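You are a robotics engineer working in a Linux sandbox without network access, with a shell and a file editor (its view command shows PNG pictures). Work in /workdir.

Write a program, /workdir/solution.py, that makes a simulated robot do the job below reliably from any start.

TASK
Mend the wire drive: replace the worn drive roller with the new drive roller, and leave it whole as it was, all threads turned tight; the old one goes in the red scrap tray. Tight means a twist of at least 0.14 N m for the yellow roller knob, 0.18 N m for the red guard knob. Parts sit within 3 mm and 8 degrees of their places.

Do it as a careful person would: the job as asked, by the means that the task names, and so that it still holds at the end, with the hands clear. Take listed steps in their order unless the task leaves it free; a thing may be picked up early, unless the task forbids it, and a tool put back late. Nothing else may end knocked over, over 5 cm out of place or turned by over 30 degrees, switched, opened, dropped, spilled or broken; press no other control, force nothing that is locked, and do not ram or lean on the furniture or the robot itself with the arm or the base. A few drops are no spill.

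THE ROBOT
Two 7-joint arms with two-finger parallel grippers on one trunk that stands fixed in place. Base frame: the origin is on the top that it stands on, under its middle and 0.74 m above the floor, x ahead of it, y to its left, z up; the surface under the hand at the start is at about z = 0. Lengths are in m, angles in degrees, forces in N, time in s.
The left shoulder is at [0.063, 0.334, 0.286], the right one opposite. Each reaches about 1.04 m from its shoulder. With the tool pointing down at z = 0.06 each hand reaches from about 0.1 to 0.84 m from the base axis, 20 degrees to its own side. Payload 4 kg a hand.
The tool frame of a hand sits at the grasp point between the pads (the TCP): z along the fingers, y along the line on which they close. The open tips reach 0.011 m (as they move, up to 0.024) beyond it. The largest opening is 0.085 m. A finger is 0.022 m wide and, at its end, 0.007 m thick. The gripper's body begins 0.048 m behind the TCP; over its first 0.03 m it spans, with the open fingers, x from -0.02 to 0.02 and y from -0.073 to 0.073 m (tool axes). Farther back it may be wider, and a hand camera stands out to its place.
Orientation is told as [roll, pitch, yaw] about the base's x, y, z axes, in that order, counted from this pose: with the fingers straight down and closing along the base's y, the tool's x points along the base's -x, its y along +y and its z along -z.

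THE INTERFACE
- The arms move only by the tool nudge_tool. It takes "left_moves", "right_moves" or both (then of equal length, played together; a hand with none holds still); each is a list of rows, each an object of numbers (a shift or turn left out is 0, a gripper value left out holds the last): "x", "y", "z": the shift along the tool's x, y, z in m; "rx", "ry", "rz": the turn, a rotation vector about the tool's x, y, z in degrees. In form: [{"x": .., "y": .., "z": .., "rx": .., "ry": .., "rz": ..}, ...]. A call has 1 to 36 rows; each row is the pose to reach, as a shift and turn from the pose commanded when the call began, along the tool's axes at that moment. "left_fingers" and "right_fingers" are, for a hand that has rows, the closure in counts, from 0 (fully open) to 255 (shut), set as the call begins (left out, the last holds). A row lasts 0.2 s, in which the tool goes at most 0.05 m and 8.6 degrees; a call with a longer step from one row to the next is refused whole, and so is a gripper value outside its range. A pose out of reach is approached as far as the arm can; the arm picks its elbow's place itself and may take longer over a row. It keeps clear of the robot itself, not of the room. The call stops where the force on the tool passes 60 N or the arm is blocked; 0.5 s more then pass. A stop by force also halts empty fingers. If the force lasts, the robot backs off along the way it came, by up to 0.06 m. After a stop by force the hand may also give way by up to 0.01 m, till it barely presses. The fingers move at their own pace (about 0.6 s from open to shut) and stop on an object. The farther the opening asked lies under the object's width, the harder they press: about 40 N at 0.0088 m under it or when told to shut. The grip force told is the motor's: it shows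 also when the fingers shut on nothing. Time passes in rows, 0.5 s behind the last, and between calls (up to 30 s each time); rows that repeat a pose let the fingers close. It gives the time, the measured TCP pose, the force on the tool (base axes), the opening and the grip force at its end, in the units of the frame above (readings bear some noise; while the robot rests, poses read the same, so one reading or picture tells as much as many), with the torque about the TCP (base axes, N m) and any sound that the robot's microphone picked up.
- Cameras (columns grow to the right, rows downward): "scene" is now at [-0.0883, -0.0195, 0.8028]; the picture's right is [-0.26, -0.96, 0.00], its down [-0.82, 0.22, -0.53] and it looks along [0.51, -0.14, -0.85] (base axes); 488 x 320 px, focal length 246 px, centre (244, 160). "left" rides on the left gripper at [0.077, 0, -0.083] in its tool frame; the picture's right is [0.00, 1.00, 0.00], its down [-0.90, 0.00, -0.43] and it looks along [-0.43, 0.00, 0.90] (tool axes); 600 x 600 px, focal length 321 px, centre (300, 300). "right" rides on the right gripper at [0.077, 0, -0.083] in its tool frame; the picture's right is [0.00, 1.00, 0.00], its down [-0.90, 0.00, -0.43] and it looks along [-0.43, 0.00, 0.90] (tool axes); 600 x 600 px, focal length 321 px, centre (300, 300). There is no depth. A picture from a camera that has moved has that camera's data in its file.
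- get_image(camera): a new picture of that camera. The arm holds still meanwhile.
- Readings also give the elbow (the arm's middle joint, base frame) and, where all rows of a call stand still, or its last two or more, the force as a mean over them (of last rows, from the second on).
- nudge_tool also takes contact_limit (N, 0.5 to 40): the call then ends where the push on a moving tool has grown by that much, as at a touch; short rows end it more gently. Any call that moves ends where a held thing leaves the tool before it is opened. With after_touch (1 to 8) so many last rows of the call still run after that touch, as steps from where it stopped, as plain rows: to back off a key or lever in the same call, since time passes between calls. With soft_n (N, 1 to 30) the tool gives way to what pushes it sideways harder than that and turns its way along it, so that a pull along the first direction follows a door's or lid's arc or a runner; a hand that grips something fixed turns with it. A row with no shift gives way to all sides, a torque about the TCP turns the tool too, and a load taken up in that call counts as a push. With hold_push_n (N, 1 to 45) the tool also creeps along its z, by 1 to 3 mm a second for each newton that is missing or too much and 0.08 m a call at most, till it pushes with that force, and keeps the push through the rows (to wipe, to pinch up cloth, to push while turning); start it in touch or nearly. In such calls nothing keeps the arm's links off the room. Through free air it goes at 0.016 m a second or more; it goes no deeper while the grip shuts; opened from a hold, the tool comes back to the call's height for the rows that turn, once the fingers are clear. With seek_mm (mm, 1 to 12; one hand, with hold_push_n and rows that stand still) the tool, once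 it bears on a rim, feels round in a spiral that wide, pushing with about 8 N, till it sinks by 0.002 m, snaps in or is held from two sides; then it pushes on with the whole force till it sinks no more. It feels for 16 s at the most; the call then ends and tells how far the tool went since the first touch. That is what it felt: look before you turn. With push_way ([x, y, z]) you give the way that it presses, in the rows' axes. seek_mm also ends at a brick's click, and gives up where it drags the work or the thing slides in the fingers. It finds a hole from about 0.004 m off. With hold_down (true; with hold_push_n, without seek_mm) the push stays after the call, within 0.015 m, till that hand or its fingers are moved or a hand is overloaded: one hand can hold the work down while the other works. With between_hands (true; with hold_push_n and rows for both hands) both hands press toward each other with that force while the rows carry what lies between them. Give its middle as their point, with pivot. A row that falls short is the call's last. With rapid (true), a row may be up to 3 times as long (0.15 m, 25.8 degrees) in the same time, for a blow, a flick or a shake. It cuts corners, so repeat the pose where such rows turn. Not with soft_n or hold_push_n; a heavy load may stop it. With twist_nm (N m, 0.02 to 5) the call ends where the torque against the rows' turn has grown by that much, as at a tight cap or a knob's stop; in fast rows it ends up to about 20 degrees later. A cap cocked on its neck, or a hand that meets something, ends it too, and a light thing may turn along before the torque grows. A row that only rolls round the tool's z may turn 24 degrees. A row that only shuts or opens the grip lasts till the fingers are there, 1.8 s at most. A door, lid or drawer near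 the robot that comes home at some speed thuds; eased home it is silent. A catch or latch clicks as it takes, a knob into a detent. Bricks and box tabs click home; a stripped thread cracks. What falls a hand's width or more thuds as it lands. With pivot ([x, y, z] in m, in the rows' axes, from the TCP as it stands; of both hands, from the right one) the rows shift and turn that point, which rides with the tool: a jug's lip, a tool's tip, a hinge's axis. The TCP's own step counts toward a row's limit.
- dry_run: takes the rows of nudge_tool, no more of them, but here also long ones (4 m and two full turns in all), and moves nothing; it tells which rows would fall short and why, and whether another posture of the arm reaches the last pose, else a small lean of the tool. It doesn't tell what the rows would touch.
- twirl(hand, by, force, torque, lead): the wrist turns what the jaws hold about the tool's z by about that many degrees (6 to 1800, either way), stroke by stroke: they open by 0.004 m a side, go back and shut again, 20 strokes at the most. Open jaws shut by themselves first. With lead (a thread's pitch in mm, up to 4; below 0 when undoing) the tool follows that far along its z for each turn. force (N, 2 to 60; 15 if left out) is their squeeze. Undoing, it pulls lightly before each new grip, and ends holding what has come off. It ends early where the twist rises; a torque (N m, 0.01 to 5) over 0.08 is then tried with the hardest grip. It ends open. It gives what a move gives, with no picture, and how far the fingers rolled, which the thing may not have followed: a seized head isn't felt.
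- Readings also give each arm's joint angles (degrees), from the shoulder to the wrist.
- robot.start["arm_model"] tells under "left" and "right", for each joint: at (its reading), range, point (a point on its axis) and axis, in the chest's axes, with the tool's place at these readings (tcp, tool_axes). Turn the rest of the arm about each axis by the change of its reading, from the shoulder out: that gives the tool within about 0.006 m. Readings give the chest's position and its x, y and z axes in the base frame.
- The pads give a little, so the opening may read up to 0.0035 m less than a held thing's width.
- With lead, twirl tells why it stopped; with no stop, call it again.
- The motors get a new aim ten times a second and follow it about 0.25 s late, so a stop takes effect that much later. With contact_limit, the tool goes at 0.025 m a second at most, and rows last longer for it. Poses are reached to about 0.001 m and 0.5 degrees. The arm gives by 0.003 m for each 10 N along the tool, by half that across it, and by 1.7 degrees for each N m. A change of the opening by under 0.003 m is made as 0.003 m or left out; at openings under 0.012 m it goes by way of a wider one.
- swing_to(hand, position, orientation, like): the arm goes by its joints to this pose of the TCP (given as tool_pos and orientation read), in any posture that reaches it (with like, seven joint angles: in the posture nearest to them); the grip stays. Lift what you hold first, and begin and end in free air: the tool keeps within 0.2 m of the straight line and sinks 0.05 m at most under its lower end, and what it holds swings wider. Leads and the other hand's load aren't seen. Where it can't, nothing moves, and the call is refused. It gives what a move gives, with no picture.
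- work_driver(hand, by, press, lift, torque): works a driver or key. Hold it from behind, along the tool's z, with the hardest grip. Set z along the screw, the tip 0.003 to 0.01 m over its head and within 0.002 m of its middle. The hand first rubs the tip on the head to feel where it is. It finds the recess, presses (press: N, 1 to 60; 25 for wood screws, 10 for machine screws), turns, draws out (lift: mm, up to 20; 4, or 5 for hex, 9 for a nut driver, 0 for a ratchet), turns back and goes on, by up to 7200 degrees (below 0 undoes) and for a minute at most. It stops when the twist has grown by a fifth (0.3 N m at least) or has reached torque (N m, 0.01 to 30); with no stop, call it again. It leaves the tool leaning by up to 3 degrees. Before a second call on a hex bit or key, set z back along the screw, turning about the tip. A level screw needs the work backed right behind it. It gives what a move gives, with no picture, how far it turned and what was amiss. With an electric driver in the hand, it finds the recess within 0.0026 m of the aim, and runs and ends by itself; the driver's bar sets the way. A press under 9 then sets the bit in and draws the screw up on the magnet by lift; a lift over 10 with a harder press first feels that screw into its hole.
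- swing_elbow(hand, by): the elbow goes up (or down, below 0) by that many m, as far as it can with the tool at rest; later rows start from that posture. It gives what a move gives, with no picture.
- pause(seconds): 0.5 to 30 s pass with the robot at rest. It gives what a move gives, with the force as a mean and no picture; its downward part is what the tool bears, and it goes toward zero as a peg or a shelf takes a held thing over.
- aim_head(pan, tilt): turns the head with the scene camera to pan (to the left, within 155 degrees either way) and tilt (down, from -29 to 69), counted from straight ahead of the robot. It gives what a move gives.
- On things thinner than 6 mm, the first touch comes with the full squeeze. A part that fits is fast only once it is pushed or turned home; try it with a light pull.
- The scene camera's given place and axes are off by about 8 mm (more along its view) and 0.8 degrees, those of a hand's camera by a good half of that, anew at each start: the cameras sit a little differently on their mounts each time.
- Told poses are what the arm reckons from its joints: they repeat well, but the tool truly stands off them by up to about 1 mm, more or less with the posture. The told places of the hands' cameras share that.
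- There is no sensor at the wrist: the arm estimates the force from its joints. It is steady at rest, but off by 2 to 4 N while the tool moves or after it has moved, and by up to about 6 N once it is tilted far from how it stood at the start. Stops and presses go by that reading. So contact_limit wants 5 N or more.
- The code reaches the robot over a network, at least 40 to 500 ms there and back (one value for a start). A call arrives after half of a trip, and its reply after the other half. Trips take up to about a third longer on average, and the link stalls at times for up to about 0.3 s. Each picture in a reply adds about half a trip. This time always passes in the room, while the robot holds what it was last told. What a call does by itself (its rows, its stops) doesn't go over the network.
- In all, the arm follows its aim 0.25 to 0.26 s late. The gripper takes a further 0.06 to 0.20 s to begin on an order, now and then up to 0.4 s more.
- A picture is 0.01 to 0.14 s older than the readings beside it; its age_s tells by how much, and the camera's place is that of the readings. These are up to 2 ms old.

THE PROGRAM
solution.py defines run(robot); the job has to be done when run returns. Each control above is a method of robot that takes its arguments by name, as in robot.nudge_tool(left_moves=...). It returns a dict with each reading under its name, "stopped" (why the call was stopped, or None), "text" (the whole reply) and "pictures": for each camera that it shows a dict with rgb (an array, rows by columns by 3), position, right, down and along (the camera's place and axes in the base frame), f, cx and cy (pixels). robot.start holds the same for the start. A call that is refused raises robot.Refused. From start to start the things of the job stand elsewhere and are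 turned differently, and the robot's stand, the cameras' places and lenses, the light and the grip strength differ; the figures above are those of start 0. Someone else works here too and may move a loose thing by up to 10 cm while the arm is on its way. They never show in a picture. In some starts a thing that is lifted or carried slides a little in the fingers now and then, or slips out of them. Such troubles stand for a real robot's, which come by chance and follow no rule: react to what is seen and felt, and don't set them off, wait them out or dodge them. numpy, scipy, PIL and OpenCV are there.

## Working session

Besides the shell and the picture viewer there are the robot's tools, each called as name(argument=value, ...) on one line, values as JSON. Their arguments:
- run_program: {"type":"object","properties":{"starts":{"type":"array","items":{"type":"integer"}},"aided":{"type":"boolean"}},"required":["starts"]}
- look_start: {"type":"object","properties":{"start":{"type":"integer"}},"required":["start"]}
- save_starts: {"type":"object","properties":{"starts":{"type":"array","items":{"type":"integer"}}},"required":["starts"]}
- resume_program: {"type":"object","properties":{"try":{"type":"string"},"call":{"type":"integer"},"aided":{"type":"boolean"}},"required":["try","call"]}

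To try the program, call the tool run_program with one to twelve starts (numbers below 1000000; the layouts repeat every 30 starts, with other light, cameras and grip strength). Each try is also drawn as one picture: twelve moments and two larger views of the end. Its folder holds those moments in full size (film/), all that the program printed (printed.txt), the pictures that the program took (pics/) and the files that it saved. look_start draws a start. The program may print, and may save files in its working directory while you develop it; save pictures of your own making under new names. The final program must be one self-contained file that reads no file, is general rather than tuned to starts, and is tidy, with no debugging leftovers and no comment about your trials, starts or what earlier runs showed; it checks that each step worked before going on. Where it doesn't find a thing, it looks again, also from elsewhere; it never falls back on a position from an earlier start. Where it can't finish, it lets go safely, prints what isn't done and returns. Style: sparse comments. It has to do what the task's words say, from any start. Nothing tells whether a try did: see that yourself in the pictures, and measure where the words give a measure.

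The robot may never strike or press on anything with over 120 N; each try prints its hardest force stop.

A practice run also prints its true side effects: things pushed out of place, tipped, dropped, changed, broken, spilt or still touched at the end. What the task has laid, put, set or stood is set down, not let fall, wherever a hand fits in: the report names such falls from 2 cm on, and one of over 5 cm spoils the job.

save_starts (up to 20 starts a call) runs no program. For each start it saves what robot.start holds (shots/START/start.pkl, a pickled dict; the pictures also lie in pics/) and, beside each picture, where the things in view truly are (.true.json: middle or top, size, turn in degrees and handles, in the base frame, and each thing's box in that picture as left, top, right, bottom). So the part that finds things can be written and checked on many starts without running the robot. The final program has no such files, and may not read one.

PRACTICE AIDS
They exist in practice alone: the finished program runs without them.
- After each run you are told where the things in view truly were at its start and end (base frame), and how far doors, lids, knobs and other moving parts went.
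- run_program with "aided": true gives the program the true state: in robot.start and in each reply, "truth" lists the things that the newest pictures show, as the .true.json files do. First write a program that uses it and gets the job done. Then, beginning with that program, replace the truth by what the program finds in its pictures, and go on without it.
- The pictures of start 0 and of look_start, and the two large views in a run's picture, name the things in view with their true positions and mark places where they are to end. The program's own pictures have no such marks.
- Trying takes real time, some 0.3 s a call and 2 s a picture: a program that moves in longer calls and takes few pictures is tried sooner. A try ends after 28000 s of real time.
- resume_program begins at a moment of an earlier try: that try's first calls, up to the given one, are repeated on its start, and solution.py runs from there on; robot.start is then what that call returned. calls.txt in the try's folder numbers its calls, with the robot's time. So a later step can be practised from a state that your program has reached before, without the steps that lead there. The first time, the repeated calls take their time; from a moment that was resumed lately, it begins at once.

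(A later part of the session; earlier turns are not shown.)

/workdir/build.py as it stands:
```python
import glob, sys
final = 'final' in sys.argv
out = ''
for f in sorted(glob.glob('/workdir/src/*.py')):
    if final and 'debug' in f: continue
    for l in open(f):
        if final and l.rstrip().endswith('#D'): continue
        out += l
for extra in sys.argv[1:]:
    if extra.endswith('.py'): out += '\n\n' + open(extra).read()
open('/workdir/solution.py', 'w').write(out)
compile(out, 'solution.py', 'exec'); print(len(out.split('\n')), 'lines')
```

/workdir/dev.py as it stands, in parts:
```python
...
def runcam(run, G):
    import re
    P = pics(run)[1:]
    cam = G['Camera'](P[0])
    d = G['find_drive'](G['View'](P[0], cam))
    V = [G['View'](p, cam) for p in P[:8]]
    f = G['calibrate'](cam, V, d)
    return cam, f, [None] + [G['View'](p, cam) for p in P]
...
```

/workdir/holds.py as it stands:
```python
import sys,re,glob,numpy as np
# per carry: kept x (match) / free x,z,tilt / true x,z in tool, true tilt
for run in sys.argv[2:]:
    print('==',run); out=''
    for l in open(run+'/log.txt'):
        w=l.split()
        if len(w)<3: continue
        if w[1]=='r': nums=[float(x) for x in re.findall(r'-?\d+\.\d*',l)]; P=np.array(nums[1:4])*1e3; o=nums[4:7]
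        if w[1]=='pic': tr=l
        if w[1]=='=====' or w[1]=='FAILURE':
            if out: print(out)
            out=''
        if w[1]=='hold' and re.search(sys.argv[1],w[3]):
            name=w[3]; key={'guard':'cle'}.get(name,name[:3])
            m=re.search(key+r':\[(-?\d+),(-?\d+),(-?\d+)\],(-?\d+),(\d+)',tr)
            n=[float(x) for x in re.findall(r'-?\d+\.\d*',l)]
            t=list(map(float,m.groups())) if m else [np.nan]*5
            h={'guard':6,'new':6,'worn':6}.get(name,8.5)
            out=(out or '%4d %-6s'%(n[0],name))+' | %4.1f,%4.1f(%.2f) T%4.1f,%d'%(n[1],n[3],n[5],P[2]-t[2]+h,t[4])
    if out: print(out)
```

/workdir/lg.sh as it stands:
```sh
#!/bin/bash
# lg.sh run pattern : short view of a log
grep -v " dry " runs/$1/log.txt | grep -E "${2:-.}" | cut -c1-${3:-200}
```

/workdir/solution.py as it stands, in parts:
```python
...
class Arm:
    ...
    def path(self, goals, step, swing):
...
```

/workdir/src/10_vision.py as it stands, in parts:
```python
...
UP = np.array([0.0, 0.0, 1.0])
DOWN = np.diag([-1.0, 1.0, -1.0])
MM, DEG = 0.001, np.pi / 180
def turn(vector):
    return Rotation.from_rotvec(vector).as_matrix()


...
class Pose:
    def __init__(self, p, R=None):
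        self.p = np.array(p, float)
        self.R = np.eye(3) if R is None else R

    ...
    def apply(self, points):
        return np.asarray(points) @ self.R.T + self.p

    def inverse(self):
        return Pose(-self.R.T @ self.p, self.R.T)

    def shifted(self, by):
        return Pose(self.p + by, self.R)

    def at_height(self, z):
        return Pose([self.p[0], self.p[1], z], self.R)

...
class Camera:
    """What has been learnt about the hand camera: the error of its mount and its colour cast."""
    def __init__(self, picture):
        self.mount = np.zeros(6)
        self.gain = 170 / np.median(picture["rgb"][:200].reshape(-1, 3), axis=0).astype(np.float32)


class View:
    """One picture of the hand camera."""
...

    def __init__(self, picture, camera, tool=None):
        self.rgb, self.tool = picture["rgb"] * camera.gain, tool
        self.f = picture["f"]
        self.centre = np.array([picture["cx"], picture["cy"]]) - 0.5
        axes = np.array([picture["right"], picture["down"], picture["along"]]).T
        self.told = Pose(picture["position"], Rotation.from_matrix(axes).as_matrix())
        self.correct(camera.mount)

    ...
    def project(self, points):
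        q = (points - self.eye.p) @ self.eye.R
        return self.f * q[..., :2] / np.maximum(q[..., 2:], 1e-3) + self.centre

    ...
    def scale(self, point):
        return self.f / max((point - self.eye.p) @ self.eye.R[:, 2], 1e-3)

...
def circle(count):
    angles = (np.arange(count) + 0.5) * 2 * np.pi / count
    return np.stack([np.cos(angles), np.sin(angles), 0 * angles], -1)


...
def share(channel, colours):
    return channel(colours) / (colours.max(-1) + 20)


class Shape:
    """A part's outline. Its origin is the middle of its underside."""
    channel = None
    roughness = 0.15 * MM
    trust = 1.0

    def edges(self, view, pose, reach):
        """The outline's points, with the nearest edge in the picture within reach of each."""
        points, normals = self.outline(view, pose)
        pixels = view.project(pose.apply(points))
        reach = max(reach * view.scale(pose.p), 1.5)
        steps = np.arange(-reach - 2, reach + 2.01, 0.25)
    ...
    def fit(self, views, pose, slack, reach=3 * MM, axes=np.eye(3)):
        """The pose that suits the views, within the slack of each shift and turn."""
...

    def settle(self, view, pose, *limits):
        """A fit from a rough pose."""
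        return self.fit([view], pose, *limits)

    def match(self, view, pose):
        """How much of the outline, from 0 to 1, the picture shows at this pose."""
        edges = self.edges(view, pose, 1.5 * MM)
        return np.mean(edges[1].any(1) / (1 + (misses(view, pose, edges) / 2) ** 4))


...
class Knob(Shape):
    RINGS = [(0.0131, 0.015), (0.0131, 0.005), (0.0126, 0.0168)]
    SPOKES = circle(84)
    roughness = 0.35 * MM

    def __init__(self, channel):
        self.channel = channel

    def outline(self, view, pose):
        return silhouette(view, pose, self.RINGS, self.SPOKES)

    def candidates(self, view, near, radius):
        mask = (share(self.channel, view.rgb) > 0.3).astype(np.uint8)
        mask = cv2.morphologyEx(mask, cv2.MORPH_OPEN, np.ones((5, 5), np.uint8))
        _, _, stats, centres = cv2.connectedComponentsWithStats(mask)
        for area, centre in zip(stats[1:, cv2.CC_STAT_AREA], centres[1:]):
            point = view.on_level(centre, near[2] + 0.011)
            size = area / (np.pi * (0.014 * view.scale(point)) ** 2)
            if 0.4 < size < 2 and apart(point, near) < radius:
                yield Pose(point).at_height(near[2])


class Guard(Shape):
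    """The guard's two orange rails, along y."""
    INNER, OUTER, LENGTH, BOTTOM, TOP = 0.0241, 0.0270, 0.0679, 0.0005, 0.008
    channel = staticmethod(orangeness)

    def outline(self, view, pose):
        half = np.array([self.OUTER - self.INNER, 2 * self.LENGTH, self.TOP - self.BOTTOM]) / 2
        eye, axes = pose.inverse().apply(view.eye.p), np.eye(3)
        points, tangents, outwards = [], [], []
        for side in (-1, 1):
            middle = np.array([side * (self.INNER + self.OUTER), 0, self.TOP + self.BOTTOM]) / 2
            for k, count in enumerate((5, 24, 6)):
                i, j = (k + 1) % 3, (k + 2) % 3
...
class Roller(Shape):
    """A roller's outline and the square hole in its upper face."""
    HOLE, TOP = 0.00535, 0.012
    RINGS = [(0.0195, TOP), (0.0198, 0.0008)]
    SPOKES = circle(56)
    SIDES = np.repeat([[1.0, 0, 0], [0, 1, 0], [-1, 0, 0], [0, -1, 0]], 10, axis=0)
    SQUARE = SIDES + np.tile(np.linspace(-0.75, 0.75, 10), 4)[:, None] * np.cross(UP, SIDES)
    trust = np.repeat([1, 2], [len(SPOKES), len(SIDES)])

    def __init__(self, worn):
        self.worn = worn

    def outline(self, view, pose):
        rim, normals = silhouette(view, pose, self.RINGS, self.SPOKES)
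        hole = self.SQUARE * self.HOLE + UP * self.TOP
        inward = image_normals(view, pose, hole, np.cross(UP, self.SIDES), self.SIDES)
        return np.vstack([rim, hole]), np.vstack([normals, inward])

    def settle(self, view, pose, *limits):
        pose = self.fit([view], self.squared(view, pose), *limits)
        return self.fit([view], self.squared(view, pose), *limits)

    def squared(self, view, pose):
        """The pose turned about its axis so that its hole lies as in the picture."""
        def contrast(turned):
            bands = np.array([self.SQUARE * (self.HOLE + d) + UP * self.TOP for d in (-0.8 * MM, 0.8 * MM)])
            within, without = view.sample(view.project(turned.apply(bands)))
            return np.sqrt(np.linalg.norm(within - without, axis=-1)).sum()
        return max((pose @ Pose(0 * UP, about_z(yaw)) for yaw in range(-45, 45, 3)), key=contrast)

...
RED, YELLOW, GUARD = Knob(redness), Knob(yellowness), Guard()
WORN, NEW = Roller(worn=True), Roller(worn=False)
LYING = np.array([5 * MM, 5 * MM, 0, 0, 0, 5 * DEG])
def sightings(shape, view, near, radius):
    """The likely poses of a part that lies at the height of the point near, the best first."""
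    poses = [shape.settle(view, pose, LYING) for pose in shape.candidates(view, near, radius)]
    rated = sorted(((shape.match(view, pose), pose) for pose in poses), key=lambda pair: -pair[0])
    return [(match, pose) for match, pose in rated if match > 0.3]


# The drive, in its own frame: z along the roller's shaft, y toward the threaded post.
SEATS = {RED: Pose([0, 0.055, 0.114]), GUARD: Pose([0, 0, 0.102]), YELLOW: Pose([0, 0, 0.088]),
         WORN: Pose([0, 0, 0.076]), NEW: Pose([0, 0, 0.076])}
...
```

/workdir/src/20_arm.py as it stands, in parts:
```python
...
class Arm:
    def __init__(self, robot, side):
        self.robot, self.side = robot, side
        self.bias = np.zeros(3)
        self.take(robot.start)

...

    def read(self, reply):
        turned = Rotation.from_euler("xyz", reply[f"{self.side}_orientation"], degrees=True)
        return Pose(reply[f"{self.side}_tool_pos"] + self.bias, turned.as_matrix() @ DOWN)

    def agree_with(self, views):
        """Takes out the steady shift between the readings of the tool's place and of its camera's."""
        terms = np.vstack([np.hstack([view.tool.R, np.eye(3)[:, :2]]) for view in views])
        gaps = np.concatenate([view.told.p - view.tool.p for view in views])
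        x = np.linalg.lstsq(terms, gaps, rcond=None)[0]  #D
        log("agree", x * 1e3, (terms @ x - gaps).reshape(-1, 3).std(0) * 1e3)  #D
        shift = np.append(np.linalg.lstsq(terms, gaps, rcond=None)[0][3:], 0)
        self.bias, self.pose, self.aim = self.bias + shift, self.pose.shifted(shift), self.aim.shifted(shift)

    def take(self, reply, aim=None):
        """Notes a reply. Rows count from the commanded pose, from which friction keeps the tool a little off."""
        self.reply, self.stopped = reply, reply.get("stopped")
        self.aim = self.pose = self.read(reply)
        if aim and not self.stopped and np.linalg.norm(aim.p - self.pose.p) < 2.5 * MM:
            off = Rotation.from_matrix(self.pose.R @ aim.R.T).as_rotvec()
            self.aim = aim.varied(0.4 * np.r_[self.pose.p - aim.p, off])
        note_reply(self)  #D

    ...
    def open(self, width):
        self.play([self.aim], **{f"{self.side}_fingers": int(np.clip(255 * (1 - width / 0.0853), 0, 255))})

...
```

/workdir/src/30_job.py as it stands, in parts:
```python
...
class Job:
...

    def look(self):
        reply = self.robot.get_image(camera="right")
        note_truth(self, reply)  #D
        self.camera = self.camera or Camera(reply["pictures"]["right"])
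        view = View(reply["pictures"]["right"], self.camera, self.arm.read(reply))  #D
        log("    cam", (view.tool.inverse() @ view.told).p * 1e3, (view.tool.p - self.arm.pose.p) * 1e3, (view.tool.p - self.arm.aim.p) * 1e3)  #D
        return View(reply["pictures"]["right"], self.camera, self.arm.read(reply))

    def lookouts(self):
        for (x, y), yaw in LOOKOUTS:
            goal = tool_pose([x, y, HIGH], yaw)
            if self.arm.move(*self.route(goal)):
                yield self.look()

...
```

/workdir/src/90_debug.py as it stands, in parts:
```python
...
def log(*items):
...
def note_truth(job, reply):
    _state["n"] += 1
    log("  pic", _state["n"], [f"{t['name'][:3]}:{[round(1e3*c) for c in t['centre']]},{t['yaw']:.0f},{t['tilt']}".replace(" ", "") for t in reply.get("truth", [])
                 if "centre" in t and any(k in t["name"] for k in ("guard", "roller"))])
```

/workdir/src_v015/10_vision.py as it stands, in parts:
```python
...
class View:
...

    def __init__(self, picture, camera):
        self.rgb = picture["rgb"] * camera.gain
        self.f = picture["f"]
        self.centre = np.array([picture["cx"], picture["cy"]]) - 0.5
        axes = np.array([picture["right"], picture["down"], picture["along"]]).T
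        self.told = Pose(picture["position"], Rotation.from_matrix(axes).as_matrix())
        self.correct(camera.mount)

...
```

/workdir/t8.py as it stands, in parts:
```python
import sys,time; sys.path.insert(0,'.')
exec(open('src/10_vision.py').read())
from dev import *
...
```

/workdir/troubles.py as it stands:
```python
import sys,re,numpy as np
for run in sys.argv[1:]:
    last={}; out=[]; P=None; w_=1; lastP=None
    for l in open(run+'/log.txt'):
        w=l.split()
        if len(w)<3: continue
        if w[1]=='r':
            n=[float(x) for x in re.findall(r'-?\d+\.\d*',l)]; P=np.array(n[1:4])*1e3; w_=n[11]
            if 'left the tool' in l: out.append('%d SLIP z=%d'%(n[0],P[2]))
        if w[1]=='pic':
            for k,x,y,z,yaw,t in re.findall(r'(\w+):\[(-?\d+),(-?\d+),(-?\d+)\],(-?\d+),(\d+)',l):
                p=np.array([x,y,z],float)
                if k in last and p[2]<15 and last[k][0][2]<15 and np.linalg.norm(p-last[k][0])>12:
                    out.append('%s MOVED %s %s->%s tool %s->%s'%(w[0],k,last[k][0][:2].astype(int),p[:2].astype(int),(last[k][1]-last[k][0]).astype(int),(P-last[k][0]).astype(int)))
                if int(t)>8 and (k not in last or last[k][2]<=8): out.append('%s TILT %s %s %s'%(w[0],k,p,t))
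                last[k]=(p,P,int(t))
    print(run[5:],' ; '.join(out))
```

```bash
cd /workdir && python - <<'E'
p='src/20_arm.py'; s=open(p).read()
old=s[s.index("    def read(self, reply):"):s.index("    def take(self, reply")]
s=s.replace(old,'''    def agree_with(self, views):
        """Finds the camera's told place on the tool, and the steady error of the tool's own readings."""
        terms = np.vstack([np.hstack([view.tool.R, np.eye(3)[:, :2]]) for view in views])
        x = np.linalg.lstsq(terms, np.concatenate([view.told.p - view.tool.p for view in views]), rcond=None)[0]
        log("agree", x * 1e3)  #D
        turns = Rotation.from_matrix([view.tool.R.T @ view.told.R for view in views])
        self.lens, self.bias = Pose(x[:3], turns.mean().as_matrix()), np.append(x[3:], 0)
        self.pose, self.aim = self.pose.shifted(self.bias), self.aim.shifted(self.bias)

''')
s=s.replace("        self.bias = np.zeros(3)\n","        self.lens, self.bias = None, np.zeros(3)\n")
s=s.replace('''        self.aim = self.pose = self.read(reply)
''','''        turned = Rotation.from_euler("xyz", self["orientation"], degrees=True).as_matrix()
        self.aim = self.pose = Pose(self["tool_pos"] + self.bias, turned @ DOWN)
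''')
open(p,'w').write(s)
p='src/10_vision.py'; s=open(p).read()
s=s.replace('''    def __init__(self, picture, camera, tool=None):
        self.rgb, self.tool = picture["rgb"] * camera.gain, tool
''','''    def __init__(self, picture, camera):
        self.rgb, self.tool = picture["rgb"] * camera.gain, None
''')
open(p,'w').write(s)
p='src/30_job.py'; s=open(p).read()
old=s[s.index("    def look(self):"):s.index("    def lookouts(self):")]
s=s.replace(old,'''    def look(self):
        reply = self.robot.get_image(camera="right")
        note_truth(self, reply)  #D
        self.camera = self.camera or Camera(reply["pictures"]["right"])
        view = View(reply["pictures"]["right"], self.camera)
        view.tool = view.told @ self.arm.lens.inverse() if self.arm.lens else self.arm.pose
        log("    cam", (view.tool.p - self.arm.pose.p) * 1e3, (view.tool.p - self.arm.aim.p) * 1e3)  #D
        return view

''')
open(p,'w').write(s)
E
python build.py x_stress.py
```

```text
1081 lines
```

run_program(starts=[4,8], aided=true)

```text
start 4: the program ran to its end; ended at 1253 s after 626 calls; force stops 0; side effects: none; picture: runs/018_start4/film.png
truly, at the start (base frame, m): new drive roller middle [0.228, -0.032, 0.006], turned 135.0 degrees; clear roller guard middle [0.375, -0.115, 0.108], turned -90.0 degrees; yellow roller knob middle [0.375, -0.115, 0.097], turned -90.0 degrees; red guard knob middle [0.375, -0.06, 0.122], turned -90.0 degrees; worn drive roller middle [0.375, -0.115, 0.082], turned -90.0 degrees; red scrap tray top [0.35, -0.34, 0.004], turned -90.0 degrees; drive leaflet middle [0.567, -0.091, 0.133], turned -78.0 degrees; red scrap tray middle [0.35, -0.34, 0.015], turned -90.0 degrees; mains rocker middle [0.445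, 0.205, 0.017], turned -110.0 degrees; blue pointer knob middle [0.367, 0.205, 0.011], turned -130.0 degrees; yellow lamp lens middle [0.42, 0.28, 0.019], turned -90.0 degrees; green lamp lens middle [0.375, 0.28, 0.019], turned -90.0 degrees; red cable socket middle [0.29, 0.205, 0.017], turned -90.0 degrees
truly, at the end (base frame, m): new drive roller middle [0.23, -0.029, 0.006], turned 130.0 degrees; clear roller guard middle [0.375, -0.115, 0.108], turned -90.0 degrees; yellow roller knob middle [0.375, -0.115, 0.097], turned -90.0 degrees; red guard knob middle [0.365, 0.039, 0.009], turned -15.0 degrees; worn drive roller middle [0.375, -0.115, 0.082], turned -90.0 degrees; red scrap tray top [0.35, -0.34, 0.004], turned -90.0 degrees; red cable socket middle [0.29, 0.205, 0.017], turned -90.0 degrees; blue pointer knob middle [0.367, 0.205, 0.011], turned -130.0 degrees; drive leaflet middle [0.567, -0.091, 0.133], turned -78.0 degrees; mains rocker middle [0.445, 0.205, 0.017], turned -110.0 degrees; red scrap tray middle [0.35, -0.34, 0.015], turned -90.0 degrees; green lamp lens middle [0.375, 0.28, 0.019], turned -90.0 degrees; yellow lamp lens middle [0.42, 0.28, 0.019], turned -90.0 degrees; panel leaflet middle [0.629, 0.465, 0.133], turned -90.0 degrees
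 1116.1 FAILURE the new roller slipped out of the fingers
 1252.7 FAILURE the new roller slipped out of the fingers

start 8: the program ran to its end; ended at 1205 s after 631 calls; force stops 0; side effects: none; picture: runs/018_start8/film.png
truly, at the start (base frame, m): new drive roller middle [0.39, -0.049, 0.006], turned -178.0 degrees; clear roller guard middle [0.375, -0.165, 0.108], turned -90.0 degrees; yellow roller knob middle [0.375, -0.165, 0.097], turned -90.0 degrees; red guard knob middle [0.375, -0.11, 0.122], turned -90.0 degrees; worn drive roller middle [0.375, -0.165, 0.082], turned -90.0 degrees; red scrap tray top [0.35, -0.39, 0.004], turned -90.0 degrees; drive leaflet middle [0.628, -0.234, 0.133], turned -90.0 degrees; red scrap tray middle [0.35, -0.39, 0.015], turned -90.0 degrees; mains rocker middle [0.445, 0.155, 0.017], turned -110.0 degrees; blue pointer knob middle [0.367, 0.155, 0.011], turned -130.0 degrees; yellow lamp lens middle [0.42, 0.23, 0.019], turned -90.0 degrees; green lamp lens middle [0.375, 0.23, 0.019], turned -90.0 degrees; red cable socket middle [0.29, 0.155, 0.017], turned -90.0 degrees
truly, at the end (base frame, m): new drive roller middle [0.392, -0.047, 0.006], turned -176.0 degrees; clear roller guard middle [0.375, -0.165, 0.108], turned -90.0 degrees; yellow roller knob middle [0.375, -0.165, 0.097], turned -90.0 degrees; red guard knob middle [0.316, -0.008, 0.009], turned -15.0 degrees; worn drive roller middle [0.375, -0.165, 0.082], turned -90.0 degrees; red scrap tray top [0.35, -0.39, 0.004], turned -90.0 degrees; blue pointer knob middle [0.367, 0.155, 0.011], turned -130.0 degrees; mains rocker middle [0.445, 0.155, 0.017], turned -110.0 degrees; red cable socket middle [0.29, 0.155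, 0.017], turned -90.0 degrees; green lamp lens middle [0.375, 0.23, 0.019], turned -90.0 degrees; yellow lamp lens middle [0.42, 0.23, 0.019], turned -90.0 degrees; drive leaflet middle [0.628, -0.234, 0.133], turned -90.0 degrees; red scrap tray middle [0.35, -0.39, 0.015], turned -90.0 degrees; panel leaflet middle [0.629, 0.415, 0.133], turned -90.0 degrees
  421.1 FAILURE the new roller slipped out of the fingers
```

```bash
cd /workdir && python troubles.py runs/018_start*; for s in 4 8; do ./lg.sh 018_start$s "agree"; python holds.py "red" runs/018_start$s | awk '{printf "%s%s ", $4,$5} END{print ""}' | sed 's/(0\.[0-9]*)//g' | fold -w 200;  python holds.py "new" runs/018_start$s | awk '{printf "%s%s ", $4,$5} END{print ""}' | sed 's/(0\.[0-9]*)//g'| fold -w 200; ./lg.sh 018_start$s "slid"; done; ./lg.sh 018_start4 " cam " | sed -n '9,400p' | tr -d '[]' | awk '{for(i=3;i<=8;i++){s[i]+=$i;q[i]+=$i*$i};n++} END{for(i=3;i<=8;i++) printf "%.2f+-%.2f ", s[i]/n, sqrt(q[i]/n-(s[i]/n)^2); print n}'
```

```text
018_start4 1114 SLIP z=120 ; 1251 SLIP z=143
018_start8 419 SLIP z=90
   41.6 agree [ 76.7    0.15 -82.75  -0.32  -1.64]
 -0.2,27.4T27.7,0 0.1,27.1T27.6,0 -0.6,27.1T27.6,1 0.0,27.1T27.0,0 0.7,27.1T26.8,0 -0.2,27.3T27.0,0 0.3,27.3T27.3,0 -0.0,27.4T27.1,0 0.1,26.8T26.4,0 0.0,26.6T26.8,0 -0.4,27.3T27.5,0 -0.1,27.0T26.8,0 0
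.0,26.4T26.3,0 -0.0,27.0T27.7,0 -0.1,27.0T26.5,0 -0.3,26.7T27.3,0 0.3,27.1T26.4,0 0.3,26.4T26.6,0 0.1,27.2T27.0,0 -0.1,27.1T27.7,0 -0.4,26.9T26.8,0 0.2,27.1T27.5,0 0.4,26.9T27.6,0 0.6,27.0T27.3,0 0.2,
27.5T27.0,0 -0.3,26.9T26.6,0 -0.3,26.6T26.9,1 -0.2,27.1T26.9,0 0.8,26.9T27.2,0 
 -0.6,24.8T24.5,0 -0.3,25.1T25.0,0 0.3,25.1T24.8,0 -0.5,25.1T25.3,0 -0.5,24.7T24.9,0 -0.1,24.9T24.7,0 -1.4,25.3T25.8,0 -0.1,25.2T25.1,0 0.5,24.6T23.7,0 0.3,25.1T25.1,0 0.2,25.1T25.4,0 0.1,24.8T25.1,0 
   41.1 agree [ 76.83   0.1  -82.7   -0.76  -1.57]
 0.7,27.5T28.2,0 -1.1,27.0T26.6,0 0.2,26.9T26.8,0 -0.4,27.2T27.0,0 -0.7,27.5T27.8,0 -0.1,27.0T27.3,0 0.2,26.9T27.5,0 -0.2,27.2T27.2,0 0.1,26.8T27.0,0 0.6,26.8T27.6,0 -0.1,27.3T27.2,0 0.0,26.9T26.6,0 -
0.1,26.7T27.4,0 -1.1,27.3T27.5,0 -0.3,27.4T27.7,0 0.5,27.5T27.4,0 -0.2,27.5T27.7,0 -0.1,26.9T26.6,0 0.1,27.4T27.8,0 0.4,26.9T27.4,0 -0.0,26.4T27.1,0 -0.4,27.4T27.8,0 0.0,26.8T27.4,0 0.2,27.1T27.4,0 -0
.5,26.9T26.9,0 -0.1,27.6T27.6,1 -0.8,26.9T26.8,0 0.3,27.1T27.7,0 -0.6,27.5T27.8,0 
 1.2,29.9T29.9,0 -0.4,29.3T29.4,0 -0.3,30.0T29.8,0 0.8,30.1T30.4,0 -0.4,29.7T29.7,0 0.1,30.4T30.6,0 0.4,30.0T29.8,0 0.4,30.2T30.6,0 0.4,29.4T29.4,1 0.9,30.1T29.7,0 0.6,29.8T30.2,0 0.3,30.1T30.6,0 0.9,
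29.2T29.8,0 
-0.01+-0.19 0.14+-0.17 0.05+-0.20 -0.12+-0.25 0.09+-0.25 0.05+-0.23 94
```

```bash
cd /workdir
python - <<'E'
p='src/10_vision.py'; s=open(p).read()
s=s.replace('''    channel = None
    roughness''','''    channel = tint = None  # the colour that marks its edges; the colour that it is found by
    roughness''')
s=s.replace('''    def settle(self, view, pose, *limits):
        """A fit from a rough pose."""
        return self.fit([view], pose, *limits)
''','''    def settle(self, views, pose, *limits):
        """A fit from a rough pose."""
        return self.fit(views, pose, *limits)
''')
s=s.replace('''    def settle(self, view, pose, *limits):
        pose = self.fit([view], self.squared(view, pose), *limits)
        return self.fit([view], self.squared(view, pose), *limits)
''','''    def settle(self, views, pose, *limits):
        pose = self.fit(views, self.squared(views[0], pose), *limits)
        return self.fit(views, self.squared(views[0], pose), *limits)
''')
s=s.replace("shape.settle(view, pose, LYING)","shape.settle([view], pose, LYING)")
s=s.replace('''    roughness = 0.35 * MM

    def __init__(self, channel):
        self.channel = channel
''','''    BODY = np.vstack([circle(10) * 0.012 + UP * z for z in (0.006, 0.016)])
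    roughness = 0.35 * MM

    def __init__(self, channel):
        self.channel = self.tint = channel
''')
s=s.replace('''    channel = staticmethod(orangeness)
''','''    BODY = np.array([[x, y, 0.004] for x in (-0.0255, 0.0255) for y in np.linspace(-0.066, 0.066, 12)])
    channel = tint = staticmethod(orangeness)
''')
s=s.replace('''    trust = np.repeat([1, 2], [len(SPOKES), len(SIDES)])

    def __init__(self, worn):
        self.worn = worn
''','''    BODY = np.vstack([circle(12) * 0.019 + UP * z for z in (0.001, 0.011)])
    trust = np.repeat([1, 2], [len(SPOKES), len(SIDES)])

    def __init__(self, worn):
        self.worn, self.tint = worn, orangeness if worn else None
''')
s=s.replace('''# The drive, in its own frame''','''def hunt(shape, views, near):
    """Rough poses, in any attitude, at which a part stays within its colour in all the views."""
    gaps = [distance_transform_edt(share(shape.tint, view.rgb) < 0.17) / view.scale(near.p) for view in views]
    random, swarms, size = np.random.default_rng(0), 12, 400
    spread = np.array([0.05, 0.05, 0.04, 0.4, 0.4, 0.6])
    x = np.r_[near.p[:2], 0.06, 0, 0, 0] + spread * (random.normal(size=(swarms, 1, 6)) * 0.7
                                                      + random.normal(size=(swarms, size, 6)))
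    for scatter in np.geomspace(0.5, 0.008, 30):
        turns = turn(x[..., 3:].reshape(-1, 3)).reshape(swarms, size, 3, 3) @ near.R
        points = shape.BODY @ turns.swapaxes(-1, -2) + x[..., None, :3]
        cost = 3 * np.maximum(-points[..., 2].min(-1), 0)
        for view, gap in zip(views, gaps):
            pixels = np.clip(np.round(view.project(points)).astype(int), 0, np.array(gap.shape[::-1]) - 1)
            cost += np.minimum(gap[pixels[..., 1], pixels[..., 0]], 0.004 + 0.1 * scatter).mean(-1)
        best = np.take_along_axis(x, cost.argsort(1)[:, :size // 10, None], 1)
        x = np.tile(best, (1, 10, 1))
        x[:, size // 10:] += scatter * spread * random.normal(size=(swarms, size - size // 10, 6))
    return [Pose(found[:3], turn(found[3:]) @ near.R) for found in best[:, :10].mean(1)]


def resting_pose(shape, views, near, guesses=()):
    """The pose of a part near a place, in any attitude, or None."""
    def rating(pose):
        return np.mean(sorted(shape.match(view, pose) for view in views)[-2:])

    guesses = [*guesses, *(hunt(shape, views, near) if shape.tint else [])]
    guesses += [pose for view in views for _, pose in sightings(shape, view, near.at_height(0).p, 0.13)[:2]]
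    poses = [shape.settle(views, guess, np.repeat([10 * MM, 15 * DEG], 3), 4 * MM) for guess in guesses]
    log("resting", [(round(rating(p), 2), p.p * 1e3, round(p.yaw), round(p.tilt)) for p in sorted(poses, key=rating)[::-1][:3]])  #D
    return max((pose for pose in poses if rating(pose) > 0.62), key=rating, default=None)


# The drive, in its own frame''')
open(p,'w').write(s)
E
python build.py; cat > t16.py <<'E'
import sys,time,re; sys.path.insert(0,'.')
exec(open('solution.py').read())
from dev import *
def log(*a): print(a[1])
np.set_printoptions(precision=0,suppress=True,linewidth=200,legacy='1.25')
cam,f,V=runcam('runs/016_start8',globals())
for idx in ((21,22,25),(22,25,28),(21,28),(23,24,26)):
    t=time.time(); vs=[V[i] for i in idx]
    print([(round(p.tilt),round(p.yaw),round(p.p[2]*1e3)) for p in hunt(GUARD,vs,f@SEATS[GUARD])])
    p=resting_pose(GUARD,vs,f@SEATS[GUARD]); print(p and p.apply(.006*UP)*1e3,time.time()-t)
p=resting_pose(RED,[V[i] for i in (22,23,26)],Pose([.3,0.05,0]))
p=resting_pose(NEW,[V[i] for i in (21,22,25)],Pose([.36,-0.05,0]))
p=resting_pose(RED,[V[i] for i in (9,10,1)],Pose([.29,0.155,0]))
E
python t16.py
```

```text
1084 lines
[(22, -11, 106), (18, -11, 106), (19, -11, 105), (25, -11, 106), (23, -11, 108), (16, -11, 108), (21, -10, 106), (16, -11, 105), (18, -11, 107), (21, -10, 105), (24, -11, 108), (24, -11, 110)]
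[(0.78, array([ 367., -166.,  106.]), -11, 21), (0.78, array([ 367., -166.,  106.]), -11, 21), (0.78, array([ 367., -166.,  106.]), -11, 21)]
[ 365. -165.  112.] 2.348083972930908
[(17, -11, 106), (23, -11, 104), (17, -11, 105), (18, -11, 105), (24, -11, 110), (23, -11, 104), (24, -11, 109), (12, -11, 106), (20, -11, 104), (25, -11, 108), (26, -11, 108), (23, -11, 108)]
[(0.71, array([ 367., -166.,  106.]), -11, 21), (0.71, array([ 367., -166.,  106.]), -11, 21), (0.71, array([ 367., -166.,  106.]), -11, 21)]
[ 365. -165.  112.] 2.3723857402801514
[(19, -11, 105), (4, -11, 95), (9, -11, 97), (11, -11, 99), (6, -11, 97), (80, 42, 85), (16, -11, 101), (80, -33, 74), (5, -11, 96), (6, -11, 99), (20, -19, 90), (79, -5, 84)]
[(0.79, array([ 367., -166.,  106.]), -11, 21), (0.79, array([ 367., -166.,  107.]), -11, 21), (0.79, array([ 367., -166.,  107.]), -11, 21)]
[ 365. -165.  112.] 1.5359680652618408
[(21, -12, 103), (21, -12, 103), (21, -12, 103), (21, -12, 103), (23, -12, 103), (21, -11, 102), (21, -12, 103), (65, 26, 108), (22, -12, 104), (23, -12, 103), (21, -12, 103), (22, -12, 103)]
[(0.67, array([ 367., -166.,  105.]), -11, 18), (0.67, array([ 367., -166.,  105.]), -11, 18), (0.67, array([ 367., -166.,  105.]), -11, 18)]
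[ 365. -166.  111.] 2.4409749507904053
[(0.99, array([312., -11.,  -0.]), -38, 11), (0.98, array([311., -11.,  -0.]), -3, 4), (0.98, array([311., -11.,  -0.]), 0, 4)]
[(0.92, array([389., -49.,  -1.]), 2, 4), (0.92, array([389., -49.,  -1.]), 2, 4), (0.91, array([389., -49.,  -1.]), 2, 4)]
[(0.61, array([284., 156.,  26.]), 79, 35), (0.57, array([285., 157.,  26.]), 34, 37), (0.51, array([291., 162.,  22.]), -44, 47)]
```

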